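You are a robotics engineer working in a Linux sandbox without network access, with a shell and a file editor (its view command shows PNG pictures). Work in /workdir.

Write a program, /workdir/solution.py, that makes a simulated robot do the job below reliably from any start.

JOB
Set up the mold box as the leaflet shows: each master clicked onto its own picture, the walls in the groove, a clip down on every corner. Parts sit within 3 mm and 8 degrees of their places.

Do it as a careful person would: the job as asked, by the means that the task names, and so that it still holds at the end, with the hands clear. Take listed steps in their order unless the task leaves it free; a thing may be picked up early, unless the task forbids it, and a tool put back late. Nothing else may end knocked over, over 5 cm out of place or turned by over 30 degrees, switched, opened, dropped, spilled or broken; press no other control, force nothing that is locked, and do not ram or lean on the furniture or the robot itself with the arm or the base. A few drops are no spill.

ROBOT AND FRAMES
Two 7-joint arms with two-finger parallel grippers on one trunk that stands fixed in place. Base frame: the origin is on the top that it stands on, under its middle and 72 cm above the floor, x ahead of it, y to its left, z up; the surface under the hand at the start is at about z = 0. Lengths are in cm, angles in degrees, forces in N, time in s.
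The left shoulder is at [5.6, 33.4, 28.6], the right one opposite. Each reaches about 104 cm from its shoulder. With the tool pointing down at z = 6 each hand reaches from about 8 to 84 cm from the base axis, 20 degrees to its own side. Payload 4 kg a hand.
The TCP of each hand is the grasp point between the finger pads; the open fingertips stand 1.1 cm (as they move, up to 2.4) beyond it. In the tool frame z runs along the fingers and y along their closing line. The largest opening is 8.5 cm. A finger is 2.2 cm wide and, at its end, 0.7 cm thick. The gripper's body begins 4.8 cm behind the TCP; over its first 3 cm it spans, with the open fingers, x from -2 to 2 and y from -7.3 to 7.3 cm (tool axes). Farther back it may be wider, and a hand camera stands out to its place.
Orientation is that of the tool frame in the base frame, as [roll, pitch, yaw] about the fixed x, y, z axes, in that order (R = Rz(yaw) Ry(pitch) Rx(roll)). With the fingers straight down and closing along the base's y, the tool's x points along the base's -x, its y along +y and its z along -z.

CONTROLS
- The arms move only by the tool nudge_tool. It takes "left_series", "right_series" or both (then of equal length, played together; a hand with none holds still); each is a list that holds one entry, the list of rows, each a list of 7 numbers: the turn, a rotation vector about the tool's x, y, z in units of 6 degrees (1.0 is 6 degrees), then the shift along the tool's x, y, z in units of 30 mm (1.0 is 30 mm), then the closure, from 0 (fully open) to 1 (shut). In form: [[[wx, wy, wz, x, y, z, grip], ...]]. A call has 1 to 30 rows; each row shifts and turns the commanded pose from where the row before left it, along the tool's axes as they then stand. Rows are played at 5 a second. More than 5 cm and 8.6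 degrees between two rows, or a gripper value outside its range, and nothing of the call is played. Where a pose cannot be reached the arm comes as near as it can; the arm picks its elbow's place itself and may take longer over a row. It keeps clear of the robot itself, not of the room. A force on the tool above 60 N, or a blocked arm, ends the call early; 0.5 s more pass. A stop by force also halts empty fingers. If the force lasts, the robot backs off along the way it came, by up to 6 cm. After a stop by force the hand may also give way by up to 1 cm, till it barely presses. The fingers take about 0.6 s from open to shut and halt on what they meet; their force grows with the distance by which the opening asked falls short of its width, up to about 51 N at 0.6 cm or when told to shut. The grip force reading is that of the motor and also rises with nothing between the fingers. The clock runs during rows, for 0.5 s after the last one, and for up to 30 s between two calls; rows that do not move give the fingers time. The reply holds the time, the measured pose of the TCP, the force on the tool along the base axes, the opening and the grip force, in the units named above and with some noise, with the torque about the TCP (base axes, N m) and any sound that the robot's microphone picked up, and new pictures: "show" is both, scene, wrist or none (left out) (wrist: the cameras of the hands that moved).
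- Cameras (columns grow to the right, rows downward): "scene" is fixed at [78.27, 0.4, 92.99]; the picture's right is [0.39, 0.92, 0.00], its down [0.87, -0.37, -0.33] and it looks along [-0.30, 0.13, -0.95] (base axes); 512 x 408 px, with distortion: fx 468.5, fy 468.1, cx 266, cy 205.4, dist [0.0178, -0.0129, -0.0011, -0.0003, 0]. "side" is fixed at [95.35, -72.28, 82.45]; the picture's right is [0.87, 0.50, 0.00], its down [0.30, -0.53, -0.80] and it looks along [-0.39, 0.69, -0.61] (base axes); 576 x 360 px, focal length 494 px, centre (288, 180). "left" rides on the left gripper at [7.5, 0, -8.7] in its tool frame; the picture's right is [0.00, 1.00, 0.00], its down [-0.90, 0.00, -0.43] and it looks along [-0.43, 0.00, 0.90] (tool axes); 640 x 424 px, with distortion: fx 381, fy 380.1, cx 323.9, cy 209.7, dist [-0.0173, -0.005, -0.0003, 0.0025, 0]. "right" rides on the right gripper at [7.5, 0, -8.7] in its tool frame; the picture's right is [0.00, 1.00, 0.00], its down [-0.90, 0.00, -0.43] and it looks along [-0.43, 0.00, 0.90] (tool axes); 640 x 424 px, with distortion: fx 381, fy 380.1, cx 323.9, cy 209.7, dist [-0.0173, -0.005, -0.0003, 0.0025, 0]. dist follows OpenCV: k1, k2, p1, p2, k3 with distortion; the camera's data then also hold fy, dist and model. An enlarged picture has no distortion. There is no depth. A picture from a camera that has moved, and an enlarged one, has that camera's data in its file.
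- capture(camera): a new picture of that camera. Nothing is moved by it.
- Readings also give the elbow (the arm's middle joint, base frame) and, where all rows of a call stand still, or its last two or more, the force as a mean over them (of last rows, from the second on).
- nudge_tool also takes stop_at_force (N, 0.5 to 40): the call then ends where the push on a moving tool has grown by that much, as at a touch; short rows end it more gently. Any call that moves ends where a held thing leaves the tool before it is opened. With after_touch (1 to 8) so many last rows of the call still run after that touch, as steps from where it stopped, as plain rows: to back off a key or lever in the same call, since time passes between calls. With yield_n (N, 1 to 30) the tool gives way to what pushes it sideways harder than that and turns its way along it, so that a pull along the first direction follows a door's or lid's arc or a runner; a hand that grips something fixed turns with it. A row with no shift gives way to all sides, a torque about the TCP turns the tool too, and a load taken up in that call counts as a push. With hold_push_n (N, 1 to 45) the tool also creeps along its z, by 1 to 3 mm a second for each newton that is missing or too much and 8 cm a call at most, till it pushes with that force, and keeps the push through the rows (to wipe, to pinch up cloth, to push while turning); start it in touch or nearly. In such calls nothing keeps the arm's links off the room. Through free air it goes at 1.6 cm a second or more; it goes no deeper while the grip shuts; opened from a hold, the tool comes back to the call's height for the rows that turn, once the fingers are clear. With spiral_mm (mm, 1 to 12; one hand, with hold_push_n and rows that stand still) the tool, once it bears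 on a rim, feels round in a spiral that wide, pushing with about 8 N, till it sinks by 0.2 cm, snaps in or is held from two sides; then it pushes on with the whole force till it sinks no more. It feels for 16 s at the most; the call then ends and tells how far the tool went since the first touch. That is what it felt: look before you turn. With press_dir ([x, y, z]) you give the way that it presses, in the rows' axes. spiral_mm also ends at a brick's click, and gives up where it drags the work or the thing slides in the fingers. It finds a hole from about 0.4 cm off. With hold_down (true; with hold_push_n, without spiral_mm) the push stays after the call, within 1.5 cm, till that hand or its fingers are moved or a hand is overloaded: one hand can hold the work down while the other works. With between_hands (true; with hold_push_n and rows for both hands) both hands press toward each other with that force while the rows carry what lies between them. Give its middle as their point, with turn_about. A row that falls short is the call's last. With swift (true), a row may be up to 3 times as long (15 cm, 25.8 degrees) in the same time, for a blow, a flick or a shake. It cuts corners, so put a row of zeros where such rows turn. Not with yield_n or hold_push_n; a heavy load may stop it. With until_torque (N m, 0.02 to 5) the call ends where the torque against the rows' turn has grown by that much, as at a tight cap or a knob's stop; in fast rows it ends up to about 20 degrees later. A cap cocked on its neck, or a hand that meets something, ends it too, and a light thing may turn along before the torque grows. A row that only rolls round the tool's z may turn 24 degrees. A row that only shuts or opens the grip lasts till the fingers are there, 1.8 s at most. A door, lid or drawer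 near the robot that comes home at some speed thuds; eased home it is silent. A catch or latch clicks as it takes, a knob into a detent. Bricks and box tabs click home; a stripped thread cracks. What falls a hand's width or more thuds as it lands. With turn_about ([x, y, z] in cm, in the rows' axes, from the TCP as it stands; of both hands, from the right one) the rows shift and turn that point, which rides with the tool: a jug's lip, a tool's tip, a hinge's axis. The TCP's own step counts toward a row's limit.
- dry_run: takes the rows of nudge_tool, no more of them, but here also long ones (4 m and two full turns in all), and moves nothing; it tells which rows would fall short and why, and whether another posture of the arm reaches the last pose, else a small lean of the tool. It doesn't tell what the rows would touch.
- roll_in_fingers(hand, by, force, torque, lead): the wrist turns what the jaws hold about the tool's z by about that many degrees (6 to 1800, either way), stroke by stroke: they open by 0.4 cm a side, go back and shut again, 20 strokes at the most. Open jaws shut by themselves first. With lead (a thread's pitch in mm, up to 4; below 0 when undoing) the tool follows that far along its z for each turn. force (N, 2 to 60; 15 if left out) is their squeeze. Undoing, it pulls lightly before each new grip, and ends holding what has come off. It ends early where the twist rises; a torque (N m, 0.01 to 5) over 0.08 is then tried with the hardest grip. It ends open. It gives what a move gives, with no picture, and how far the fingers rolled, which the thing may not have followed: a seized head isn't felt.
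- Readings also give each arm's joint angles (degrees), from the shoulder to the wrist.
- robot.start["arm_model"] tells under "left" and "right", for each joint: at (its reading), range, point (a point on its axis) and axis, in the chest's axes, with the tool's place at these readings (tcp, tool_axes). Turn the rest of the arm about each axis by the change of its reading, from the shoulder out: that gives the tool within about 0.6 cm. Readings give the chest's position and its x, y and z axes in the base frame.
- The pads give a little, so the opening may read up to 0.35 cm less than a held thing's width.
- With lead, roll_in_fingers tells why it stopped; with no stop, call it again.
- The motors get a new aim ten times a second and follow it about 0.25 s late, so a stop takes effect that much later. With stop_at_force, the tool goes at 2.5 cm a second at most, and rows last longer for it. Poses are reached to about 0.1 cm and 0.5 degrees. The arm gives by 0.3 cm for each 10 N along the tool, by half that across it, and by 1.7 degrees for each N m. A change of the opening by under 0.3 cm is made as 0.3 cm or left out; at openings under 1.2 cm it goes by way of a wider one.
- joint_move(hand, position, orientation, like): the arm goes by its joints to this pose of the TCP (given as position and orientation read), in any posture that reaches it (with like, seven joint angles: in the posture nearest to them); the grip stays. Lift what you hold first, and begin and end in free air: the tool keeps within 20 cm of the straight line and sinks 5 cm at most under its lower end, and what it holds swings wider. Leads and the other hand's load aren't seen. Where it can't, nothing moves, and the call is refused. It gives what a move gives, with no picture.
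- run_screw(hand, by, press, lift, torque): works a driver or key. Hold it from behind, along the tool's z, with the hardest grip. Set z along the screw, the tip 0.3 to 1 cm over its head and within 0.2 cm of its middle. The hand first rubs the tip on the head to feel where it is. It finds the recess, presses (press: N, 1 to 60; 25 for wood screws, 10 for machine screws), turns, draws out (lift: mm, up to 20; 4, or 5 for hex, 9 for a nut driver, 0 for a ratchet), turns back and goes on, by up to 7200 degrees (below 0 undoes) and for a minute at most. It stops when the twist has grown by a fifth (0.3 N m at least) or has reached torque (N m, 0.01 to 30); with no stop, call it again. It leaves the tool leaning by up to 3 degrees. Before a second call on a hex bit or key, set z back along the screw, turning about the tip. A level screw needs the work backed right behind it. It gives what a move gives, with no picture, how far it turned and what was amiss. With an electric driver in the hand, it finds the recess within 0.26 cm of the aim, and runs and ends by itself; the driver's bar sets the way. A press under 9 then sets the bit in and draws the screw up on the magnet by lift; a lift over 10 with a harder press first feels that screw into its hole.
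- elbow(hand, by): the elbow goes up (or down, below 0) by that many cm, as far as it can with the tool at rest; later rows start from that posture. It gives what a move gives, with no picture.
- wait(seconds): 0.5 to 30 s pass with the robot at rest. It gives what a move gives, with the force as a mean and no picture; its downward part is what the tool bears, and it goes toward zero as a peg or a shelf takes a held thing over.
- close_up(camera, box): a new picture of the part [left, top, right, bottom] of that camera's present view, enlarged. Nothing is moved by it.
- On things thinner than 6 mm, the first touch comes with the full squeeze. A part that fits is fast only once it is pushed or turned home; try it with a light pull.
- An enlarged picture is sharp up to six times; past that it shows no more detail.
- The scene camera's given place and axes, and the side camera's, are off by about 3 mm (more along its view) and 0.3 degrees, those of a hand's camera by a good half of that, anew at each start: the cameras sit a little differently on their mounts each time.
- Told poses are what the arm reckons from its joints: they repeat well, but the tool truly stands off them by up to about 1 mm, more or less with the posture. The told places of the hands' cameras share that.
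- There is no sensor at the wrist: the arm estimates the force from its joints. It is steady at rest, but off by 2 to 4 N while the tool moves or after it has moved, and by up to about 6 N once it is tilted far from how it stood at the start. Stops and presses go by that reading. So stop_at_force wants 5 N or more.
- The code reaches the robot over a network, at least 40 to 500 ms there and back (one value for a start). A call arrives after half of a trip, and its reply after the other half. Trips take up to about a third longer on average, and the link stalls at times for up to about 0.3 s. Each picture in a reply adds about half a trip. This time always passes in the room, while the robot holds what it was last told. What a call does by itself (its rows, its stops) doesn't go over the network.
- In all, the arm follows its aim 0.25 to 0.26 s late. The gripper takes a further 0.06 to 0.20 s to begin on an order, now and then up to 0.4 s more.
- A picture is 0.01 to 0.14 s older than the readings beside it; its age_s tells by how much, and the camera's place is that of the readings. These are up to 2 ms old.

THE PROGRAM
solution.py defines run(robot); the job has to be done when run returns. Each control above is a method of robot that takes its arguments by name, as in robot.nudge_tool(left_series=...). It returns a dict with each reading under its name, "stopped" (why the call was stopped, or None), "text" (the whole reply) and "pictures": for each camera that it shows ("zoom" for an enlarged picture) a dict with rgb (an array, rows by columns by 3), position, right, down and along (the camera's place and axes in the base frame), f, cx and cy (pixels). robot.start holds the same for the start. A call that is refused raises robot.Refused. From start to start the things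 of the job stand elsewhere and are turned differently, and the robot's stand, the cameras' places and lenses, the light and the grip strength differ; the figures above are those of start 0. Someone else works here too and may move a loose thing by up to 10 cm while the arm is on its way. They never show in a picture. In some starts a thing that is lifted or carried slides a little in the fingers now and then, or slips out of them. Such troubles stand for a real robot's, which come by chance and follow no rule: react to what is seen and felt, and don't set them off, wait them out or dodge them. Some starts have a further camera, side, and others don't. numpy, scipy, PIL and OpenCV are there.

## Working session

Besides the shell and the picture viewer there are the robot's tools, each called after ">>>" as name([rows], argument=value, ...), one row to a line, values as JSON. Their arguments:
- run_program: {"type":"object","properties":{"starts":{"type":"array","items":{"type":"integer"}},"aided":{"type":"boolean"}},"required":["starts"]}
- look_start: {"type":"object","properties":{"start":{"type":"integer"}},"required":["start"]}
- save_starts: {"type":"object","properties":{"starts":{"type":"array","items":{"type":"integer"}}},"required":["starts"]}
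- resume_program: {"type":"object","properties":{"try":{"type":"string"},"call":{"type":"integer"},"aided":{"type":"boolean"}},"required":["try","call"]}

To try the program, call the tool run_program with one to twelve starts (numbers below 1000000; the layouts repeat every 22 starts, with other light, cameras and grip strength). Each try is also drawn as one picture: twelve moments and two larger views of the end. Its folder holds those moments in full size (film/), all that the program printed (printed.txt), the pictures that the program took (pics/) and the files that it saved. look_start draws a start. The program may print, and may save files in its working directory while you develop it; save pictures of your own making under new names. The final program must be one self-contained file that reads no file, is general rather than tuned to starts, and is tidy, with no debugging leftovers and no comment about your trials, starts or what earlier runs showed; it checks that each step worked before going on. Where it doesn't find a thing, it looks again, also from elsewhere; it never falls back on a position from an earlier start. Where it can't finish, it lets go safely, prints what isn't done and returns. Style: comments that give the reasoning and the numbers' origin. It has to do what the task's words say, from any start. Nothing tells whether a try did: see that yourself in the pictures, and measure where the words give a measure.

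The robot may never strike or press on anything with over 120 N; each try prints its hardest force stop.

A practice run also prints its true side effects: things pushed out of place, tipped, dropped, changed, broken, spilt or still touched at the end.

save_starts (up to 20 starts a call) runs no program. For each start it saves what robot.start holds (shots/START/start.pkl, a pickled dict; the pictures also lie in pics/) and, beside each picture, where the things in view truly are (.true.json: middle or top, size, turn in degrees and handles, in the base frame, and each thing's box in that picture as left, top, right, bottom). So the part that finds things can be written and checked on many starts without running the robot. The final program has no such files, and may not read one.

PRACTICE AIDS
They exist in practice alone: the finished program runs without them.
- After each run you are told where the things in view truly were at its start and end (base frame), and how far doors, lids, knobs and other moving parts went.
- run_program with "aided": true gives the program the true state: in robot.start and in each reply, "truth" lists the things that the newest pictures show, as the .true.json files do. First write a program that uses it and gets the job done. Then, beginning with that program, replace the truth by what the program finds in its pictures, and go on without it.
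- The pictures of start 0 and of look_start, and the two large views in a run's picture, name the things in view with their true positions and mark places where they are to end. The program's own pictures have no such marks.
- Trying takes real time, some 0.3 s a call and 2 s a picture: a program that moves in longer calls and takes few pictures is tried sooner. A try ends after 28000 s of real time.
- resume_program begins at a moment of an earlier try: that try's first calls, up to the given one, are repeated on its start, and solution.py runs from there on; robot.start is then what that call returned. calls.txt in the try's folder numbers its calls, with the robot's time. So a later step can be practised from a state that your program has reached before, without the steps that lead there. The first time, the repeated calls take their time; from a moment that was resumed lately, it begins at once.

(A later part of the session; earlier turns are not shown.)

```bash
cd /workdir && cat src/80_job.py; cat dev/debug.py dev/build.sh dev/ed.py dev/m
```

```text
# -------------------------------------------------------------------------------- the job

STIFFNESS = 19.0  # N for each cm that the tool is held back from its aim
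PRESS = 50  # push fits take up to 45 N, and the force is read only to a few N
ROOM = 0.3  # kept between the hand and other things, where there is a choice


def upright(pose):
    return pose.tilt() < 8


def rising(tool):
    """The way out from a grip: upward, but along the pads."""
    return unit(Z - tool.R[:, 1] * tool.R[2, 1])


class Job(Robot):
    # Planning

    def cost(self, hand, grip, tool, part, room=ROOM):
        """What it costs to have the tool at this pose; infinite if it doesn't fit there."""
        strain = hand.strain(tool)
        if strain == np.inf or self.bench.clearance(grip.boxes(tool) + [hand.upper_arm(tool)], part) < room:
            return np.inf
        return strain + (angle_between(tool.R[:, 2], -Z) / 45) ** 2

    def picks(self, part, grips, room=ROOM):
        """The ways to take hold of the part where it lies, as (cost, hand, grip), cheapest first."""
        ways = []
        for grip in grips:
            tool = part.pose @ grip.pose
            if tool.R[2, 2] < -0.5 and abs(tool.R[2, 1]) < 0.45:  # leaning less than 60 and 27 degrees
                ways += [(grip.cost + hand.strain(tool) + 0.3 * hand.parked + 2 * abs(tool.R[2, 1])
                          + (angle_between(tool.R[:, 2], -Z) / 45) ** 2, hand, grip) for hand in self.hands]
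        for cost, hand, grip in sorted(ways, key=lambda way: way[0]):
            if cost < np.inf and self.cost(hand, grip, part.pose @ grip.pose, part, room) < np.inf:
                yield cost, hand, grip

    def release_pose(self, part, seat):
        return (self.bench.plate @ seat).shifted(CLIP_LEFT_TO_PRESS * (part.kind == "clip") * Z)

    def seatings(self, hand, grip, part, seat, held):
        """The turns of the seat that a hand holding the part so can serve, as (cost, seat)."""
        twins = [seat] if part.kind == "star" and part.keyed else [seat @ Pose(R=S) for S in part.shape.symmetry]
        ways = [(self.cost(hand, grip, self.release_pose(part, twin) @ held.inverse(), part, 0.05), twin) for twin in twins]
        return sorted((way for way in ways if way[0] < np.inf), key=lambda way: way[0])

    def free_places(self, part):
        """Roomy places on the board, those near the plate first."""
        places = self.bench.board(lattice(np.arange(-24, 25, 3), np.arange(-11, 12, 2), 0))
        obstacles = self.bench.obstacles(part)
        scores = [min(gap([Box(Pose(p), (0, 0, 0))], obstacles), 5.5) - 0.03 * np.linalg.norm(p - self.bench.plate.p)
                  - 0.03 * np.linalg.norm(p - part.pose.p) for p in places]
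        chosen = []
        for p in places[np.argsort(scores)[::-1]]:
            if len(chosen) < 3 and all(np.linalg.norm(p - other) > 8 for other in chosen):
                chosen.append(p)
        return chosen

    def restings(self, hand, grip, part, places, held):
        """Where a hand holding the part so can stand it upright, as (cost, the part's pose)."""
        if part.kind in WALLS:
            poses = [holder.pose @ HOLDER.pose.inverse() @ flat(0, 0, 0, yaw) for holder in self.bench.holders
                     if all(gap([holder], [other.box]) > 0 for other in self.bench.parts if other is not part)
                     for yaw in (0, 180)]
        else:
            poses = [Pose(p + part.shape.box.half[2] * Z, self.bench.plate.R @ turn(yaw * Z))
                     for p in places for yaw in range(0, 360, 30)]
        # A fingertip may touch down just before the part does.
        ways = [(self.cost(hand, grip, pose.shifted(0.25 * Z) @ held.inverse(), part)
                 + turned(pose, self.bench.plate) / 200, pose)
                for pose in poses if (pose @ held.inverse()).R[2, 2] < -0.5]
        return sorted((way for way in ways if way[0] < np.inf), key=lambda way: way[0])

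    def plan(self, parts, seat):
        """Which of these parts to take, with which hand and grip, and whether it can go straight
        to its seat. If not it is first stood upright somewhere else, by one hand or by both."""
        for room in (ROOM, 0.05):
            ways = [(cost + onward[0][0], part, hand, grip, self.release_pose(part, onward[0][1]))
                    for part in parts if upright(part.pose)
                    for cost, hand, grip in self.picks(part, [grip for grip in GRIPS[part.kind] if grip.neat], room)
                    for onward in [self.seatings(hand, grip, part, seat, grip.pose.inverse())] if onward]
            if way := self.first_in_reach(ways):
                return *way, "seat"
            ways = []
            for part in parts:
                places = self.free_places(part)
                grips = [grip for grip in GRIPS[part.kind] if grip.pose.R[2, 2] < -0.5]
                for cost, hand, grip in itertools.islice(self.picks(part, grips, room), 40):
                    onward = self.restings(hand, grip, part, places, grip.pose.inverse())
                    ways += [(cost + more, part, hand, grip, pose) for more, pose in onward[:1]]
            if way := self.first_in_reach(ways):
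                return *way, "rest"
            ways = [(cost, part, hand, grip, part.pose) for part in parts if part.pose.tilt() > 60
                    for cost, hand, grip in itertools.islice(self.picks(part, GRIPS[part.kind], room), 10)]
            if way := self.first_in_reach(ways):
                return *way, "pass"
        return None

    def first_in_reach(self, ways):
        for cost, part, hand, grip, goal in sorted(ways, key=lambda way: way[0])[:10]:
            start, end = part.pose @ grip.pose, goal @ grip.pose
            self.park(self.other(hand))
            if hand.can_pass(start.raised(14), start, start.raised(14), end.raised(14), end):
                dbg('plan', part.kind, hand.side, round(cost, 2), 'grip', D(grip.pose), round(grip.width, 2), 'twists', round(hand.twist(start)), round(hand.twist(end)))  #dbg
                return part, hand, grip
            dbg('out of reach', hand.side, round(hand.twist(start)), round(hand.twist(end)))  #dbg
        return None

    # Taking hold

    def pick(self, part, hand, grip):
        """Takes hold of the part. Returns False if a close look shows that the plan doesn't fit it."""
        shape, planned = part.shape, part.pose
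        tool = part.pose @ grip.pose
        roomy = self.bench.clearance(moved(fingers(grip.width, grip.width + 4 * SPARE), tool), part) > ROOM
        hand.jaws(grip.width + (4 if roomy else 2) * SPARE + 0.1)
        # A standing wall shows its ends only from the side.
        aside = (tool.R @ (1.5, 6, -1.5)) * (part.kind in WALLS and upright(part.pose))
        self.travel(hand, tool.shifted(6.5 * Z + aside))
        far = self.sight_part(hand.camera, part)
        if not far:
            self.bench.parts.remove(part)
            self.mirages.append(part)
            raise Setback(f"the {part.kind} isn't where it was")
        if not alike(shape, part.pose, planned, 1.0, 12):
            return False
        tool = part.pose @ grip.pose
        depth = 3.0 if part.kind in WALLS else 2.0
        hand.move(tool.shifted(depth * rising(tool)).raised(hand.pose.p[2]), tool.shifted(depth * rising(tool)))
        near = self.picture_of(hand.camera, part.pose(shape.corners), 0.8, part)
        # Two views give the height as this arm reckons it, which may be 1 mm off the true one.
        level = abs(part.pose.R[2, 2]) > 0.999
        fit = Fit(shape, refine(shape, part.pose, [far, near], COARSE[2:] + FINE, np.eye(6)[2 * level:]), [near])
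        dbg('near', round(fit.quality, 2), D(fit.pose), D(part.pose.inverse() @ fit.pose), view=near, items=[(shape, fit.pose)])  #dbg
        if fit.quality < CONVINCING[part.kind] - 0.15:
            raise Setback(f"the {part.kind} has moved")
        if np.linalg.norm(fit.pose.p - part.pose.p) < 0.3:
            part.pose = fit.pose
        tool = part.pose @ grip.pose
        hand.settle(tool.shifted(depth * rising(tool)), 0.12)
        if hand.feel(tool, 10, 0.5):
            raise Setback(f"the fingers met something beside the {part.kind}")
        hand.settle(tool, 0.06)
        hand.jaws(0)
        dbg('gripped', hand.opening, round(grip.width, 2), hand.reading('grip_force'), hand.reading('wrist_force'))  #dbg
        if not -0.4 < hand.opening - grip.width < 0.2 and (grip.neat or hand.opening < 0.3):
            raise Setback(f"the fingers missed the {part.kind}")
        self.note_load(hand, part, grip, level)
        hand.move(hand.pose.shifted(depth * rising(tool)), step=1.0)
        return True

    def note_load(self, hand, part, grip, level):
        """Finds how the part sits in the hand after the pads have pushed it straight."""
        held = hand.pose.inverse() @ part.pose
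        squared = turn(swing(held.R @ grip.pose.R[:, 1], Y)) @ held.R
        held = Pose(held.p - Y * (held.p + squared @ grip.pose.p)[1], squared)
        hand.load = Load(part, held, hand.opening, grip)
        view = hand.camera.zoom((hand.pose @ held)(part.shape.corners), 0.8)
        if part.kind not in WALLS:
            pose = refine(part.shape, hand.pose @ held, [view], COARSE + FINE, SLIDING if level else np.eye(6))
            dbg('held', round(Fit(part.shape, pose, [view]).quality, 2), D(held.inverse() @ hand.pose.inverse() @ pose), view=view, items=[(part.shape, pose)])  #dbg
            hand.load.held = hand.pose.inverse() @ pose

    def check_load(self, hand):
        """Looks whether the load has slid in the fingers, and takes that into account.

        The camera sees a wall edge-on, which shows only how it sits across the pads.
        """
        load, shape = hand.load, hand.load.part.shape
        view = hand.camera.zoom((hand.pose @ load.held)(shape.corners), 1.0)
        pose, (x, y, z), none = hand.pose @ load.held, hand.pose.R.T, np.zeros(3)
        if load.part.kind in WALLS:
            fit = Fit(shape, refine(shape, pose, [view], COARSE[1:] + FINE, np.array([[*z, *none], [*none, *y]])), [view])
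        else:
            freedom = np.array([[*z, *none], [*none, *x], [*none, *y]])
            fit = Fit(shape, refine(shape, pose, [view], COARSE[2:] + FINE, freedom), [view])
            dbg('load0', round(fit.quality, 2), D(load.held @ pose.inverse() @ fit.pose @ load.held.inverse()))  #dbg
            guesses = [fit.pose]
            if fit.quality < 0.8:
                guesses += [slid(shape, [Pose(pose.p + a * z, turn(b * y) @ pose.R)], view, square(0.8, 0.05) @ hand.pose.R.T)
                            for a in (0, 0.4) for b in (-20, -10, 0, 10, 20)]
            free = max((Fit(shape, refine(shape, guess, [view], COARSE[2:] + FINE), [view]) for guess in guesses),
                       key=lambda fit: fit.merit)
            fit = free if free.quality > fit.quality + 0.06 else fit
        dbg('load', round(fit.quality, 2), D(Pose((hand.pose.inverse() @ fit.pose).p - load.held.p, (hand.pose.inverse() @ fit.pose).R @ load.held.R.T)), hand.opening, truth(load.part.kind, pose), D(fit.pose), view=view, items=[(shape, fit.pose)])  #dbg
        if fit.quality < CONVINCING[load.part.kind] - 0.2:
            raise Setback(f"the {load.part.kind} has turned in the fingers")
        load.held = hand.pose.inverse() @ fit.pose

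    # Letting go

    def ease(self, hand):
        """Takes the push off the tool, which would otherwise spring down when it lets go."""
        for _ in range(4):
            push = hand.reading("wrist_force")[2]
            if push < 5:
                break
            hand.move(hand.pose.shifted((push - 3) / STIFFNESS * Z))

    def let_go(self, hand):
        load = hand.load
        self.ease(hand)
        load.part.pose, hand.load = hand.pose @ load.held, None
        hand.jaws(hand.opening + 2 * SPARE + 0.1)
        hand.move(hand.pose.shifted(3.5 * rising(hand.pose)), step=1.5)

    def rest(self, hand):
        """Stands the load upright on a free part of the board, or a wall in a holder."""
        load, part = hand.load, hand.load.part
        ways = self.restings(hand, load.grip, part, self.free_places(part), load.held)
        if not ways:
            raise Setback(f"there is no place to put the {part.kind} down")
        pose = ways[0][1]
        self.travel(hand, (pose @ load.held.inverse()).shifted(3 * Z))
        self.check_load(hand)
        tool = pose @ load.held.inverse()
        hand.settle(tool.shifted(2.5 * Z), 0.1)
        hand.feel(tool.shifted(-0.5 * Z), 5)
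        self.let_go(hand)
        part.pose = pose

    # Both hands

    def meet(self, giver, offers):
        """Holds the load out so that the other hand can be in one of the offered poses (given in
        the part's frame), and brings that hand to 6 cm short of it. Returns that offer's index."""
        taker, load, ways = self.other(giver), giver.load, []
        middle = np.array([max(self.bench.board.p[0] + 3, 50), np.clip(self.bench.board.p[1], -8, 8), 0])
        for height, lean, yaw in itertools.product((16, 19, 24), (90, 45, 0), range(0, 360, 15)):
            R = tool_axes(yaw, -taker.outward * lean * X)
            for index, offer in enumerate(offers):
                pose = Pose(middle + height * Z, R @ offer.R.T)
                ours, theirs = pose @ load.held.inverse(), pose @ offer
                if ours.R[2, 2] < 0.2 and ours.R[1, 2] * giver.outward < 0.1:
                    ways.append((giver.strain(ours) + taker.strain(theirs) + height / 4, index, ours, theirs))
        obstacles = [OVER_ALL, LEAFLET.moved(self.bench.leaflet)]
        for cost, index, ours, theirs in sorted(ways, key=lambda way: way[0]):
            short = theirs.shifted(-6 * theirs.R[:, 2])
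            if (cost < np.inf and gap(giver.boxes(ours) + taker.boxes(short), obstacles) > 1
                    and giver.can_pass(*self.route(giver, ours)) and taker.can_pass(short)):
                dbg('meet', round(cost, 2), np.round(ours.p), round(giver.twist(ours)), round(taker.twist(theirs)))  #dbg
                self.travel(giver, ours)
                self.check_load(giver)
                self.travel(taker, short.shifted(-6 * theirs.R[:, 2]), alone=False)
                taker.move(short)
                return index
        raise Setback("the hands find no way to meet")

    def sight_offer(self, giver):
        """The other hand's picture of the load, and the load's pose as that hand reckons it."""
        shape, pose = giver.load.part.shape, giver.pose @ giver.load.held
        view = self.other(giver).camera.zoom(pose(shape.corners), 1.0)
        view.blockers += moved(fingers(giver.opening + 0.1, giver.opening + 0.1), giver.pose)
        near = slid(shape, [pose], view, square(0.8, 0.05) @ view.camera.R.T)
        fit = Fit(shape, refine(shape, near, [view], COARSE + FINE), [view])
        dbg('offer', round(fit.quality, 2), D(pose.inverse() @ fit.pose), view=view, items=[(shape, fit.pose)])  #dbg
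        if fit.quality < 0.45:
            raise Setback(f"the {giver.load.part.kind} doesn't show to the other hand")
        return view, fit.pose

    def read_socket(self, hand):
        """The star looks the same in five turns, but its square socket fits the peg in only one."""
        self.other(hand).jaws(FULL_OPENING)
        self.meet(hand, [Pose((0, 0, -1), turn(yaw * Z)) for yaw in range(0, 360, 30)])
        view, pose = self.sight_offer(hand)
        turns = [Pose(R=S) for S in hand.load.part.shape.symmetry]
        merits = [Fit(SOCKET, refine(SOCKET, pose @ twin, [view], FINE, np.eye(6)[3:]), [view], 0.02).quality for twin in turns]
        dbg('socket', np.round(merits, 2), view=view, items=[(SOCKET, pose @ turns[np.argmax(merits)])])  #dbg
        twin = turns[np.argmax(merits)]
        hand.load.held = hand.load.held @ twin
        hand.load.part.keyed = True
        self.withdraw(self.other(hand))

    def withdraw(self, hand):
        hand.move(hand.pose.shifted(-6 * hand.pose.R[:, 2]), step=2)
        self.park(hand)

    def hand_over(self, giver):
        """Passes a part that lay upside down or flat to the other hand, which takes it from its top."""
        taker, load, part = self.other(giver), giver.load, giver.load.part
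        theirs = moved(fingers(load.width, load.width + 2 * SPARE) + HAND_BODY, load.held.inverse())
        grips = [grip for grip in GRIPS[part.kind] if grip.pose.R[2, 2] < -0.99 and gap(grip.boxes(grip.pose), theirs) > 0.08]
        grips = sorted(grips, key=lambda grip: grip.cost)[:6]
        taker.jaws(max((grip.width for grip in grips), default=0) + 2.0)
        grip = grips[self.meet(giver, [grip.pose for grip in grips])]
        for short in (2.0, 0.0):
            part.pose = self.sight_offer(giver)[1]
            tool = part.pose @ grip.pose
            taker.settle(tool.shifted(-2.0 * tool.R[:, 2]), 0.06)
        if taker.feel(tool):
            raise Setback("the hands touched each other")
        taker.settle(tool, 0.06)
        taker.jaws(0)
        if taker.opening < 0.3:
            raise Setback(f"the other hand missed the {part.kind}")
        giver.load = None
        giver.jaws(load.width + 2 * SPARE)
        self.withdraw(giver)
        taker.stay(2)
        taker.load = Load(part, grip.pose.inverse(), taker.opening, grip)
        return taker

    # Putting in place

    def watch_plate(self, hand):
        load = hand.load and hand.load.part.shape.box.moved(hand.pose @ hand.load.held)
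        pose = self.sight_plate(hand.camera, self.bench.plate, load)
        if not pose:
            raise Setback("the plate isn't where it was")
        self.bench.put_plate(pose)

    def insert(self, hand, seat):
        """Lowers the load into its seat, and pushes it in as far as the fingers can."""
        load, part = hand.load, hand.load.part
        # How high above its seat the part first meets what it has to slide into.
        entry = {"long wall": GROOVE_DEPTH, "short wall": 2 * WALL_HALF, "clip": CLIP_SLOT}.get(part.kind, PEG_HEIGHT)
        home = CLIP_LEFT_TO_PRESS * (part.kind == "clip")

        def tool(height):
            return (self.bench.plate @ seat).shifted(height * Z) @ load.held.inverse()

        def height():
            return (hand.pose @ load.held).p[2] - (self.bench.plate @ seat).p[2]

        self.travel(hand, tool(entry + 2.0))
        hand.snapped = False
        for attempt in range(3):
            self.watch_plate(hand)
            self.check_load(hand)
            hand.settle(tool(entry + 1.5), 0.15)
            hand.feel(tool(entry + 0.3))
            hand.settle(tool(max(height(), entry + 0.3)))
            hand.feel(tool(home - 0.2), step=0.2)
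            dbg('lowered', part.kind, round(height(), 2), hand.reading('wrist_force'), D(tool(height()).inverse() @ hand.pose), said(hand))  #dbg
            if height() > entry - 0.25 and part.kind not in WALLS:
                hand.stay(5, hold_push_n=12, spiral_mm=3)
                dbg('spiral', round(height(), 2), hand.reading('wrist_force'), D(tool(height()).inverse() @ hand.pose), said(hand))  #dbg
            if height() < entry - 0.25:
                return
            hand.move(tool(entry + 2.0), step=1.5)
        raise Setback(f"the {part.kind} doesn't go in")

    def press(self, hand, part):
        """Pushes the part home with the shut fingertips, harder and harder until it snaps in.

        Under a push the arm gives upward and outward, about its shoulder. Each step aims as
        much inward, and gives way to any push from the side, so the loose plate isn't dragged.
        """
        top = (self.bench.plate @ part.seat)(part.shape.box.half * Z) + fingertip(0) * Z
        hand.jaws(0)
        tool = Pose(top, tool_axes(yaw_and_lean(hand.pose.R)[0]))
        hand.settle(tool.shifted(1.5 * Z), 0.15)
        hand.feel(tool.shifted(-0.2 * Z))
        hand.stay(3)
        idle, arm = hand.reading("wrist_force") * (1, 1, 0), top - hand.shoulder
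        inward = (arm * (1, 1, 0)) * arm[2] / (arm[:2] @ arm[:2]) - Z
        dbg('touch', np.round(hand.pose.p - top, 2), hand.reading('wrist_force'))  #dbg
        steps = []
        while not hand.snapped and hand.reading("wrist_force")[2] < PRESS and len(steps) < 12:
            steps.append(min(9, PRESS + 3 - hand.reading("wrist_force")[2]) / STIFFNESS * inward
                         + (hand.reading("wrist_force") * (1, 1, 0) - idle) / (2 * STIFFNESS))
            hand.move(hand.pose.shifted(steps[-1]))
            dbg('press', np.round(hand.pose.p - top, 2), hand.reading('wrist_force'), hand.snapped)  #dbg
        hand.move(hand.pose.shifted(-sum(steps)), hand.pose.shifted(3 * Z - sum(steps)), step=1.0)

    def fill(self, kind, seat):
        """One go at getting a part of this kind nearer to this seat."""
        bench = self.bench
        plan = self.plan([part for part in bench.parts if part.kind == kind and not part.seat], seat)
        if not plan:
            raise Setback(f"no {kind} can be taken")
        part, hand, grip, purpose = plan
        if not self.pick(part, hand, grip):
            return
        if purpose == "pass":
            hand = self.hand_over(hand)
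        if purpose == "seat":
            if not part.keyed:
                self.read_socket(hand)
            for _, twin in self.seatings(hand, grip, part, seat, hand.load.held)[:1]:
                self.insert(hand, twin)
                self.let_go(hand)
                part.seat = twin
                if kind not in WALLS:
                    self.press(hand, part)
                self.watch_plate(hand)
                dbg('SEATED', kind, truth(kind, part.pose))  #dbg
                return
        self.rest(hand)

    def set_down(self, hand):
        """Puts down whatever the hand holds, however it holds it."""
        part = hand.load.part
        hand.load.width = hand.opening
        try:
            return self.rest(hand)
        except Setback:
            if not hand.load or hand.opening < 0.25:
                return
        hand.load.width = hand.opening
        tool = hand.pose if hand.pose.R[2, 2] < -0.75 else hand.facing(hand.pose.p, 160)
        tool = Pose(self.free_places(part)[0], tool.R)
        self.travel(hand, tool.shifted(9 * Z))
        hand.feel(tool, 5)
        self.let_go(hand)

    def recover(self):
        for hand in self.hands:
            if not hand.parked:
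                load, hand.load = hand.load, None
                hand.move(hand.pose.shifted(3 * rising(hand.pose)), step=1.0)
                if load and hand.opening > 0.25:
                    hand.load = load
                    self.set_down(hand)
                hand.load = None
        self.survey()

    def work(self):
        self.get_bearings()
        self.survey()
        for kind, seat in SEATS:
            for _ in range(6):
                if any(part.seat and np.allclose(part.seat.p, seat.p) for part in self.bench.parts):
                    break
                try:
                    self.fill(kind, seat)
                except Setback as setback:
                    print(setback)
                    dbg('SETBACK', setback, [(h.opening, said(h)) for h in self.hands])  #dbg
                    self.recover()
        for hand in self.hands:
            self.park(hand)


def run(robot):
    robot = wrap(robot)  #dbg
    Job(robot).work()


import builtins, time as _time, os as _os
_S = {'n': 0, 't': 0.0, 'truth': [], 'log': None, 'k': 0}
def D(p):
    return '<%s|%s>' % (' '.join('%.2f' % v for v in p.p), ' '.join('%.1f' % v for v in turn_vector(p.R)))
def said(h):
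    skip = ('time', 'left_', 'right_', 'chest', 'left joints', 'right joints', 'truth', 'pictures')
    return ' / '.join(l[:70] for l in h.reply['text'].split('\n') if not l.startswith(skip) and 'as was asked' not in l)
def truth(kind, pose):
    c = [t for t in _S['truth'] if kind in t['name']]
    if not c: return ''
    t = min(c, key=lambda t: np.linalg.norm(t['centre'] - pose.p))
    return 'TRUE %s y%s t%s' % (t['centre'], t['yaw'], t['tilt'])
def dbg(*a, view=None, items=()):
    if _S['log'] is None: _S['log'] = open('log.txt', 'w')
    tag = ''
    if view is not None:
        _S['k'] += 1; tag = '[o%03d]' % _S['k']
        im = view.rgb[:, :, ::-1].copy()
        for shape, pose in items:
            P = pose(shape.points[shape.visible(pose.inverse()(view.camera.p))]); P = P[view.shows(P)] if len(P) else P
            for u in view.project(P): cv2.circle(im, tuple(int(x) for x in np.round(u * 8)), 9, (0, 255, 0), -1, cv2.LINE_AA, 3)
        cv2.imwrite('o%03d.jpg' % _S['k'], im, [cv2.IMWRITE_JPEG_QUALITY, 80])
    txt = ' '.join(str(x) for x in a).replace('np.float64', '').replace('np.float32', '').replace("'", '')
    builtins.print('#%d %.0fs' % (_S['n'], _S['t']), txt, tag, file=_S['log'], flush=True)
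class wrap:
    def __init__(s, r): s._r = r
    def __getattr__(s, k):
        v = getattr(s._r, k)
        if k in ('start', 'Refused') or not callable(v): return v
        def f(**kw):
            _S['n'] += 1
            r = v(**kw)
            if 'time' in r: _S['t'] = r['time']
            if r.get('truth'): _S['truth'] = r['truth']
            extra = [l[:90] for l in r["text"].split("\n") if l.startswith(("sound", "heard", "stopped")) and "as was asked" not in l or 'out of reach' in l] if k != 'dry_run' else []
            if extra: dbg('  >', k, {a: b for a, b in kw.items() if 'series' not in a}, extra)
            return r
        return f
#!/bin/bash
# usage: build.sh [extra files]  -> solution.py
cd /workdir; cat src/*.py "$@" > solution.py; cat src/*.py > dev/lib.py
def sub(f,old,new,cnt=1):
    s=open(f).read(); assert old in s,(f,old); open(f,'w').write(s.replace(old,new) if cnt==0 else s.replace(old,new,cnt))
def cut(f,a,b,new):
    s=open(f).read(); i=s.index(a); j=s.index(b,i); open(f,'w').write(s[:i]+new+s[j:])
P='src/10_pose.py';M='src/20_shapes.py';V='src/30_vision.py'; R='src/40_robot.py'; B='src/50_bench.py'; G='src/60_grips.py'; S='src/70_survey.py'; J='src/80_job.py'
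#!/bin/bash
# m cols width run:o1,o2 run:o3
cd /workdir; c=$1; w=$2; shift 2; f=""
for a in "$@"; do r=$(ls -d runs/${a%%:*}); for n in $(echo ${a##*:} | tr , ' '); do f="$f $(printf '%s/o%03d.jpg' $r $((10#$n)))"; done; done
python dev/mont.py view/a.png $c $w $f
```

```bash
cd /workdir && ls runs/016_start3 | head -20; wc -l runs/016_start*/log.txt; cut -c1-230 runs/016_start8/log.txt | head -150
```

```text
calls.txt
film
film.png
log.txt
o001.jpg
o002.jpg
o003.jpg
o004.jpg
o005.jpg
o006.jpg
o007.jpg
o008.jpg
o009.jpg
o010.jpg
o011.jpg
o012.jpg
o013.jpg
o014.jpg
o015.jpg
o016.jpg
  411 runs/016_start3/log.txt
  705 runs/016_start8/log.txt
 1116 total
#4 6s plate scene [(0.84), (0.84), (0.72)] 160 <0.26 -0.10 0.00|0.0 0.0 -0.4> [o001]
#7 15s plate left [(0.54), (0.54), (0.51)] 158 <-0.01 -0.05 0.00|0.0 0.0 0.5> [o002]
#10 20s crept <0.17 0.01 0.05|0.0 0.1 0.0> 
#12 25s crept <0.09 0.17 0.04|-0.1 0.2 -0.0> 
#12 25s calibrated <-0.08 -0.06 -0.41|-0.1 -0.1 0.0> <50.11 -0.10 2.40|0.0 0.0 90.0> 0.9726325839407284 
#15 35s plate right [(0.53), (0.5), (0.45)] 158 <0.13 0.07 0.00|0.0 0.0 0.1> [o003]
#18 40s crept <-0.00 -0.13 -0.00|-0.1 0.1 -0.0> 
#20 45s crept <-0.12 -0.12 0.01|-0.0 0.2 0.1> 
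#20 45s calibrated <0.02 -0.18 0.22|-0.1 -0.1 -0.1> <49.95 0.09 2.40|0.0 0.0 90.0> 0.9630368841637656 
#22 51s plate scene [(0.47), (0.85), (0.73)] 160 <0.07 -0.24 0.00|0.0 0.0 -0.5> [o004]
#23 51s plate side [(0.6), (0.98), (0.86)] 137 <-0.18 -0.30 0.00|0.0 0.0 0.0> [o005]
#25 51s plate scene [(0.85), (0.85), (0.73)] 160 <-0.00 -0.00 0.00|0.0 0.0 0.0> [o006]
#27 51s spot scene [ 43.4 -19.2   3.4] (long wall, (0.78), 69, <43.48 -18.84 3.40|-0.0 -0.0 90.1>, TRUE [43.5, -19.0, 3.4] y90.0 t0) [o007]
#28 51s spot scene [ 50.5 -19.2   3.4] (long wall, (0.71), 68, <50.47 -18.85 3.40|-0.0 -0.0 -90.4>, TRUE [50.5, -19.0, 3.4] y90.0 t0) [o008]
#29 51s spot scene [43.8 22.7  3.4] (short wall, (0.67), 45, <43.97 22.40 3.40|0.0 -0.0 -179.9>, TRUE [44.0, 22.5, 3.4] y-180.0 t0) [o009]
#30 51s spot scene [43.8 15.5  3.4] (short wall, (0.64), 45, <43.98 15.45 3.40|-0.0 -0.0 0.0>, TRUE [44.0, 15.5, 3.4] y-180.0 t0) [o010]
#31 51s spot scene [37.9  0.4  2. ] (clip, (0.85), 22, <37.89 0.24 1.80|-0.0 0.0 59.2>, TRUE [37.9, 0.2, 1.8] y59.0 t0) [o011]
#32 51s spot scene [35.7 13.4  2. ] (clip, (0.84), 22, <35.51 13.17 1.80|-0.0 0.0 -76.9>, TRUE [35.5, 13.2, 1.8] y-167.0 t0) [o012]
#33 51s spot scene [57.4 26.6  2. ] (clip, (0.84), 22, <57.47 26.59 1.80|0.0 0.0 -3.6>, TRUE [57.6, 26.7, 1.8] y86.0 t0) [o013]
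#34 51s spot scene [55.7 12.6  2. ] (clip, (0.83), 21, <55.58 12.50 1.80|0.0 -0.0 -3.4>, TRUE [55.7, 12.5, 1.8] y-3.0 t0) [o014]
#35 51s spot scene [64.7 -5.1  2. ] (drop, (0.92), 10, <64.65 -4.81 1.55|0.0 0.0 14.5>, TRUE [64.8, -4.8, 1.6] y15.0 t0) [o015]
#36 51s spot scene [ 35.7 -21.4   2. ] (heart, (0.97), 13, <35.71 -21.34 1.55|-0.0 -0.0 158.7>, TRUE [35.7, -21.4, 1.6] y159.0 t0) [o016]
#37 51s spot scene [66.4 17.1  2. ] (star, (0.92), 17, <66.54 17.41 0.55|0.0 0.0 -95.0>, TRUE [66.9, 17.4, 0.6] y-95.0 t0) [o017]
#38 51s plan star left 0.94 grip <0.19 -0.11 2.16|-98.4 -135.4 -13.0> 2.86 twists 224 52 
#41 106s crept <0.12 0.13 0.04|-0.0 0.2 -0.1> 
#41 106s sight left star ((0.96), <66.84 17.34 0.55|0.0 -0.0 -95.1>, <0.04 0.31 0.00|0.0 -0.0 -0.2>) TRUE [66.9, 17.4, 0.6] y-95.0 t0 [o018]
#43 109s crept <0.11 0.18 0.04|-0.0 0.2 -0.1> 
#43 109s near 0.96 <66.84 17.34 0.52|0.0 -0.0 -95.2> <0.00 -0.00 -0.03|0.0 -0.0 -0.0> [o019]
#47 115s gripped 2.79 2.86 43.6 [-0.5 -1.3  2.1] 
#48 115s crept <0.13 0.14 0.04|-0.0 0.2 -0.1> 
#48 115s held 0.94 <-0.03 -0.22 0.00|-0.0 -0.0 -1.6> [o020]
#52 125s crept <0.04 -0.03 -0.04|0.0 0.0 -0.0> 
#52 125s load0 0.95 <0.00 0.00 0.00|-0.0 -0.0 0.2> 
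#52 125s load 0.95 <0.00 -0.00 -0.00|-0.0 0.0 0.2> 2.79 TRUE [37.7, -8.7, 4.4] y90.0 t1 <37.85 -8.87 4.42|0.1 -0.0 89.7> [o021]
#57 133s plan star left 0.0 grip <0.00 0.15 2.13|0.0 180.0 0.0> 2.86 twists 143 55 
#60 139s crept <0.14 -0.02 0.02|-0.0 0.2 -0.0> 
#60 139s sight left star ((0.96), <37.99 -8.88 1.55|0.0 -0.0 89.7>, <0.01 -0.03 0.00|-0.0 -0.0 -0.3>) TRUE [37.8, -8.7, 1.6] y90.0 t0 [o022]
#62 141s crept <0.13 0.01 0.01|0.1 0.2 -0.1> 
#62 141s near 0.96 <37.99 -8.86 1.48|0.0 -0.0 89.7> <0.02 -0.00 -0.07|-0.0 0.0 -0.0> [o023]
#65 146s gripped 2.85 2.86 43.9 [-0.5  0.2  1.6] 
#66 146s crept <0.15 -0.02 0.02|0.0 0.2 -0.1> 
#66 146s held 0.93 <0.15 -0.07 0.00|-0.0 -0.0 0.2> [o024]
#70 149s meet 4.0 [52.  2. 16.] 90 270 
#73 158s crept <0.14 0.00 0.08|0.0 0.2 0.1> 
#73 158s load0 0.95 <0.01 0.00 0.00|-0.0 -0.0 0.0> 
#73 158s load 0.95 <0.01 0.00 -0.00|-0.0 0.0 0.0> 2.85 TRUE [51.8, 0.3, 16.3] y-180.0 t90 <51.97 0.16 16.06|-16.5 119.2 119.0> [o025]
#77 172s crept <0.04 -0.02 0.13|-0.0 0.2 0.0> 
#77 172s offer 0.96 <0.14 0.14 0.29|-0.1 -0.4 0.2> [o026]
#77 172s socket [1.   0.33 0.24 0.24 0.32] [o027]
#82 192s crept <0.16 0.00 0.02|0.1 0.2 -0.1> 
#82 192s plate left [(0.98)] 106 <-0.23 -0.12 0.00|0.0 0.0 -0.0> [o028]
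#83 192s load0 0.93 <-0.00 -0.00 0.00|-0.0 -0.0 0.1> 
#83 192s load 0.93 <-0.00 -0.00 -0.00|-0.0 0.0 0.1> 2.85 TRUE [49.6, 0.1, 5.5] y90.0 t0 <49.80 -0.05 5.40|-0.1 0.2 89.8> [o029]
#90 203s lowered star 0.44 [-1.6  0.   1.9] <0.02 -0.02 0.00|0.2 0.1 0.1>  
#91 221s spiral 0.05 [0.9 0.3 6.9] <-0.53 -0.24 -0.00|0.3 -0.1 0.8> the left tool went since the first touch: [0.21, 0.58, -0.39] 
#98 232s touch [ 0.03 -0.01  0.1 ] [-1.9 -0.6  2.9] 
#99 233s press [0.02 0.   0.09] [-2.1 -1.4  9. ] False 
#100 234s press [-0.01  0.03  0.08] [-1.5 -2.2 14.9] False 
#101 236s press [-0.02  0.02  0.06] [-2.7 -1.3 22.8] False 
#102 237s   > nudge_tool {} [heard: snap] 
#102 237s press [-0.01  0.02 -0.01] [-0.5 -0.9 27.8] True 
#104 240s crept <0.16 -0.04 0.06|0.0 0.2 -0.1> 
#104 240s plate left [(0.68), (0.98)] 92 <0.42 -0.10 0.00|0.0 0.0 0.7> [o030]
#104 240s SEATED star TRUE [49.9, 0.4, 3.0] y90.0 t0 
#105 240s plan heart left 0.41 grip <-0.00 -0.08 2.13|0.0 180.0 0.0> 2.85 twists 220 131 
#108 246s crept <0.17 0.12 0.02|-0.1 0.2 -0.1> 
#108 246s sight left heart ((0.97), <35.80 -21.61 1.55|0.0 -0.0 158.6>, <-0.19 0.21 0.00|-0.0 -0.0 -0.1>) TRUE [35.7, -21.4, 1.6] y159.0 t0 [o031]
#110 248s crept <0.18 0.11 0.02|-0.1 0.2 -0.0> 
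#110 248s near 0.96 <35.79 -21.61 1.51|0.0 -0.0 158.6> <0.01 -0.00 -0.04|-0.0 0.0 -0.0> [o032]
#113 253s gripped 2.79 2.85 43.2 [-1.2  0.3  0.5] 
#114 253s crept <0.16 0.12 0.04|-0.0 0.2 -0.0> 
#114 253s held 0.94 <0.19 -0.08 0.00|0.0 0.0 -0.3> [o033]
#117 259s crept <0.16 -0.00 0.02|0.0 0.2 -0.0> 
#117 259s plate left [(0.98)] 81 <-0.01 0.02 0.00|0.0 0.0 0.0> [o034]
#118 259s load0 0.89 <0.00 -0.00 0.00|0.0 0.0 0.1> 
#118 259s load 0.89 <0.00 -0.00 -0.00|0.0 0.0 0.1> 2.79 TRUE [50.3, -3.5, 5.4] y91.0 t0 <50.36 -3.68 5.33|-0.2 0.3 90.7> [o035]
#127 272s lowered heart 0.06 [-2.4 -0.8  5.5] <-0.00 -0.04 0.00|0.1 -0.3 0.1>  
#134 284s touch [ 0.02 -0.05  0.5 ] [-1.8 -0.3  1.1] 
#135 285s press [-0.01 -0.03  0.49] [-1.3 -0.8  9. ] False 
#136 286s press [-0.01 -0.02  0.48] [-2.1 -0.7 14. ] False 
#137 288s press [-0.02 -0.02  0.48] [-2.2  0.2 21.8] False 
#138 289s press [-0.04 -0.01  0.45] [-1.  -1.8 26.6] False 
#139 290s press [-0.05 -0.01  0.45] [-0.5 -1.7 33.6] False 
#140 292s press [-0.06 -0.01  0.44] [-1.5  0.4 40.9] False 
#141 293s press [-0.07 -0.01  0.43] [-1.7  0.5 46.5] False 
#142 294s press [-0.07  0.    0.43] [-2.9  0.2 52.4] False 
#144 297s crept <0.17 0.00 0.02|0.0 0.2 -0.0> 
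#144 297s plate left [(0.95)] 64 <-0.10 -0.01 0.00|0.0 0.0 -0.0> [o036]
#144 297s SEATED heart TRUE [49.9, -4.6, 3.2] y91.0 t15 
#146 302s plan drop right 1.07 grip <0.00 0.06 2.11|180.0 -0.0 0.0> 3.07 twists 192 130 
#149 308s crept <-0.09 -0.16 0.01|-0.1 0.2 0.1> 
#149 308s sight right drop ((0.97), <64.73 -4.80 1.55|-0.0 -0.0 14.7>, <0.08 -0.01 0.00|-0.0 -0.0 0.2>) TRUE [64.8, -4.8, 1.6] y15.0 t0 [o037]
#151 311s crept <-0.09 -0.15 0.04|-0.0 0.2 0.1> 
#151 311s near 0.96 <64.72 -4.80 1.52|-0.0 -0.0 14.7> <-0.01 -0.01 -0.03|-0.0 0.0 -0.0> [o038]
#156 319s gripped 3.03 3.07 43.5 [-0.4 -0.3 -1.2] 
#157 319s crept <-0.09 -0.18 0.03|-0.0 0.1 0.1> 
#157 319s held 0.9 <0.04 -0.07 -0.00|0.0 -0.0 0.5> [o039]
#160 325s crept <0.02 -0.14 -0.01|-0.1 0.0 0.1> 
#160 325s plate right [(0.95)] 78 <0.22 0.15 0.00|0.0 0.0 0.1> [o040]
#161 325s load0 0.9 <-0.00 -0.00 0.00|-0.0 0.0 0.2> 
#161 325s load 0.9 <-0.00 -0.00 0.00|-0.0 0.0 0.2> 3.03 TRUE [50.0, 3.8, 5.6] y90.0 t0 <49.98 3.80 5.51|0.2 -0.1 90.6> [o041]
#169 337s lowered drop 0.09 [-0.7 -0.8  6.4] <0.02 0.02 -0.00|0.2 -0.3 0.3>  
#176 348s touch [ 0.04 -0.02  0.08] [-1.6 -0.6  4.2] 
#177 349s press [ 0.02 -0.04  0.06] [-1.3 -0.1 10.4] False 
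#178 350s press [ 0.01 -0.04  0.04] [-2.1 -1.4 17.7] False 
#179 352s press [ 0.01 -0.04  0.02] [-0.8 -0.7 22.6] False 
#180 353s   > nudge_tool {} [heard: snap] 
#180 353s press [-0.03 -0.08 -0.06] [-0.5  1.  28. ] True 
#182 356s crept <0.03 -0.12 0.01|-0.1 0.1 0.0> 
#182 356s plate right [(0.98)] 66 <0.09 0.09 0.00|0.0 0.0 0.4> [o042]
#182 356s SEATED drop TRUE [49.8, 4.1, 3.0] y90.0 t0 
#183 356s plan long wall right 0.12 grip <0.00 0.00 2.64|0.0 180.0 0.0> 0.5 twists 109 124 
#186 361s crept <0.04 -0.13 0.02|-0.1 0.1 0.0> 
#186 361s sight right long wall ((0.76), <50.47 -18.69 3.40|0.0 -0.0 -90.0>, <-0.17 -0.01 -0.00|0.0 0.0 0.4>) TRUE [50.5, -19.0, 3.4] y90.0 t0 [o043]
#188 363s crept <0.03 -0.15 -0.02|-0.1 0.1 0.0> 
#188 363s near 0.59 <50.43 -18.71 3.24|0.0 -0.0 -90.0> <0.02 -0.04 -0.16|-0.0 0.0 0.0> [o044]
#192 370s gripped 0.48 0.5 40.8 [-0.6  0.7 -0.1] 
#193 370s crept <0.02 -0.12 -0.00|-0.1 0.1 0.0> 
#196 375s crept <0.01 -0.15 0.03|-0.1 0.0 0.0> 
#196 375s plate right [(0.98)] 74 <-0.03 0.01 0.00|0.0 0.0 -0.0> [o045]
#197 375s load 0.75 <0.00 0.07 0.00|0.0 -0.0 -0.0> 0.48 TRUE [54.1, 0.3, 7.0] y91.0 t0 <54.04 0.60 6.83|0.2 0.5 -89.0> [o046]
#206 389s lowered long wall 0.63 [-0.1  0.6  0.1] <0.01 -0.03 -0.00|0.2 0.0 0.2>  
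#208 390s crept <0.02 -0.16 0.01|-0.1 0.1 -0.0> 
#208 390s plate right [(0.97)] 75 <0.01 -0.00 0.00|0.0 0.0 0.0> [o047]
#209 390s load 0.7 <0.00 -0.00 -0.00|0.0 -0.0 -0.0> 0.48 TRUE [54.0, 0.2, 6.9] y91.0 t0 <53.95 0.53 6.78|-0.1 0.2 -88.9> [o048]
#216 401s lowered long wall 0.61 [0.1 0.  0.6] <0.02 0.01 -0.00|-0.1 -0.2 -0.1>  
#218 403s crept <0.01 -0.17 0.02|-0.0 0.1 0.1> 
#218 403s plate right [(0.97)] 76 <-0.00 0.04 0.00|0.0 0.0 0.1> [o049]
#219 403s load 0.74 <0.00 0.00 -0.00|0.0 -0.0 0.0> 0.48 TRUE [54.1, 0.3, 6.9] y91.0 t0 <54.00 0.56 6.77|0.5 -0.1 -88.7> [o050]
#223 410s lowered long wall 0.6 [-0.1 -0.4 -0.6] <0.03 0.03 -0.00|0.2 -0.2 0.1>  
#224 412s SETBACK the long wall doesnt go in [(0.0, ), (0.48, )] 
#227 420s crept <-0.13 -0.01 0.00|0.1 0.2 0.1> 
#227 420s load 0.75 <0.00 0.01 0.00|0.0 -0.0 -0.1> 0.48 TRUE [50.5, -18.6, 6.5] y-90.0 t0 <50.47 -18.69 6.29|-0.2 -0.3 89.7> [o051]
#235 437s plate scene [(0.82), (0.82)] 134 <-0.06 -0.02 0.00|0.0 0.0 0.0> [o052]
#236 437s sight scene long wall ((0.8), <43.49 -18.86 3.40|-0.0 0.0 90.1>, <-0.03 -0.01 0.00|0.0 0.0 0.0>) TRUE [43.5, -19.0, 3.4] y90.0 t0 [o053]
#237 437s sight scene long wall ((0.75), <50.44 -18.50 3.40|-0.0 -0.0 89.6>, <0.35 0.03 0.00|-0.0 -0.0 -0.0>) TRUE [50.5, -18.6, 3.4] y-90.0 t0 [o054]
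#238 437s sight scene short wall ((0.76), <43.97 22.40 3.40|0.0 -0.0 -180.0>, <0.01 -0.00 0.00|0.0 0.0 -0.0>) TRUE [44.0, 22.5, 3.4] y-180.0 t0 [o055]
#239 437s sight scene short wall ((0.8), <43.97 15.45 3.40|0.0 0.0 0.0>, <-0.01 -0.00 0.00|0.0 0.0 0.0>) TRUE [44.0, 15.5, 3.4] y-180.0 t0 [o056]
#240 437s sight scene clip ((0.86), <37.89 0.24 1.80|0.0 0.0 59.2>, <0.01 -0.01 -0.00|0.0 0.0 -0.0>) TRUE [37.9, 0.2, 1.8] y59.0 t0 [o057]
#241 437s sight scene clip ((0.84), <35.51 13.17 1.80|-0.0 0.0 -76.9>, <0.00 -0.00 0.00|-0.0 0.0 0.0>) TRUE [35.5, 13.2, 1.8] y-167.0 t0 [o058]
#242 437s sight scene clip ((0.86), <57.46 26.59 1.80|-0.0 -0.0 -3.6>, <-0.01 -0.00 0.00|-0.0 -0.0 -0.1>) TRUE [57.6, 26.7, 1.8] y86.0 t0 [o059]
#243 437s sight scene clip ((0.84), <55.59 12.50 1.80|-0.0 -0.0 -3.4>, <0.00 0.01 0.00|-0.0 0.0 -0.0>) TRUE [55.7, 12.5, 1.8] y-3.0 t0 [o060]
#244 437s plan long wall right 0.42 grip <0.00 0.00 2.64|180.0 0.0 0.0> 0.5 twists 109 124 
#247 447s crept <0.00 -0.13 -0.02|-0.1 0.1 0.1> 
#247 447s sight right long wall ((0.76), <50.47 -18.31 3.40|-0.0 -0.0 89.5>, <0.19 -0.02 -0.00|0.0 0.0 -0.1>) TRUE [50.5, -18.6, 3.4] y-90.0 t0 [o061]
#249 449s crept <0.02 -0.12 0.01|-0.1 0.1 0.0> 
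#249 449s near 0.58 <50.45 -18.33 3.30|-0.0 -0.0 89.5> <-0.02 0.02 -0.10|0.0 -0.0 0.1> [o062]
#255 459s gripped 0.48 0.5 41.2 [-0.1 -0.3  0. ] 
#256 459s crept <0.03 -0.14 0.01|-0.0 0.1 -0.0> 
#259 464s crept <0.04 -0.14 0.00|-0.1 0.1 0.0> 
```

```bash
cd /workdir && dev/m 2 700 016_start8:33,35,34,36; grep -n "clip\|snap\|SETBACK" runs/016_start3/log.txt | grep -v "sight scene\|spot" | cut -c1-220 | tail -60
```

```text
50:#83 173s   > nudge_tool {} [heard: snap] 
72:#119 240s   > nudge_tool {} [heard: snap] 
94:#151 296s   > nudge_tool {} [heard: snap] 
136:#241 414s SETBACK the long wall doesnt go in [(0.0, ), (0.48, )] 
167:#304 494s SETBACK the long wall doesnt go in [(0.0, ), (0.48, )] 
186:#333 530s SETBACK the long wall slipped in the fingers [(0.0, ), (0.0, stopped in row 6 (right hand): the held thing left the tool; the comma)] 
214:#391 600s SETBACK the long wall doesnt go in [(0.0, ), (0.48, )] 
244:#456 683s SETBACK the long wall doesnt go in [(0.0, ), (0.48, )] 
274:#522 767s SETBACK the long wall doesnt go in [(0.0, ), (0.48, )] 
313:#589 862s plan clip left 0.14 grip <0.00 0.00 2.30|127.3 127.3 0.0> 2.6 twists 230 127 
315:#592 867s sight left clip ((0.86), <34.74 4.49 1.80|-0.0 0.0 -86.8>, <-0.08 0.17 0.00|-0.0 0.0 -0.9>) TRUE [34.7, 4.4, 1.8] y94.0 t0 [o152]
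325:#614 898s lowered clip 0.3 [0.4 1.8 0.6] <0.02 -0.03 -0.00|-0.0 -0.0 0.0>  
337:#630 921s SEATED clip TRUE [38.3, 4.8, 1.8] y173.0 t180 
338:#632 925s plan clip right 0.3 grip <0.00 0.00 2.30|0.0 180.0 0.0> 2.6 twists 224 214 
340:#635 932s sight right clip ((0.87), <34.35 9.43 1.80|0.0 -0.0 -167.5>, <0.02 -0.04 -0.00|-0.0 -0.0 0.3>) TRUE [34.5, 9.4, 1.8] y-78.0 t0 [o158]
350:#655 958s lowered clip 0.25 [-2.2  0.5 -0.2] <0.03 -0.02 -0.00|-0.1 0.1 0.0>  
362:#671 981s SEATED clip TRUE [38.2, -6.8, 1.8] y-93.0 t0 
363:#672 981s plan clip right 0.76 grip <0.00 0.00 2.30|0.0 180.0 0.0> 2.6 twists 181 208 
365:#675 986s sight right clip ((0.88), <64.33 -3.20 1.80|-0.0 0.0 -153.3>, <-0.02 0.05 -0.00|-0.0 -0.0 -0.1>) TRUE [64.5, -3.2, 1.8] y-63.0 t0 [o164]
375:#695 1013s lowered clip 0.26 [-2.4  0.7 -0.2] <0.03 0.02 -0.00|0.0 -0.0 0.2>  
386:#710 1034s SEATED clip TRUE [53.3, -6.5, 6.2] y-89.0 t0 
387:#712 1039s plan clip left 0.59 grip <0.00 0.00 2.30|0.0 180.0 0.0> 2.6 twists 184 123 
389:#715 1046s sight left clip ((0.9), <66.75 21.88 0.80|-0.0 -0.0 172.9>, <-0.26 0.01 -0.00|0.0 0.0 -0.2>) TRUE [66.7, 21.9, 0.8] y173.0 t0 [o170]
399:#737 1076s lowered clip 0.29 [0.9 0.1 0.6] <0.04 -0.03 0.00|0.2 -0.2 0.1>  
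411:#753 1099s SEATED clip TRUE [53.0, 5.4, 6.2] y91.0 t0 
```

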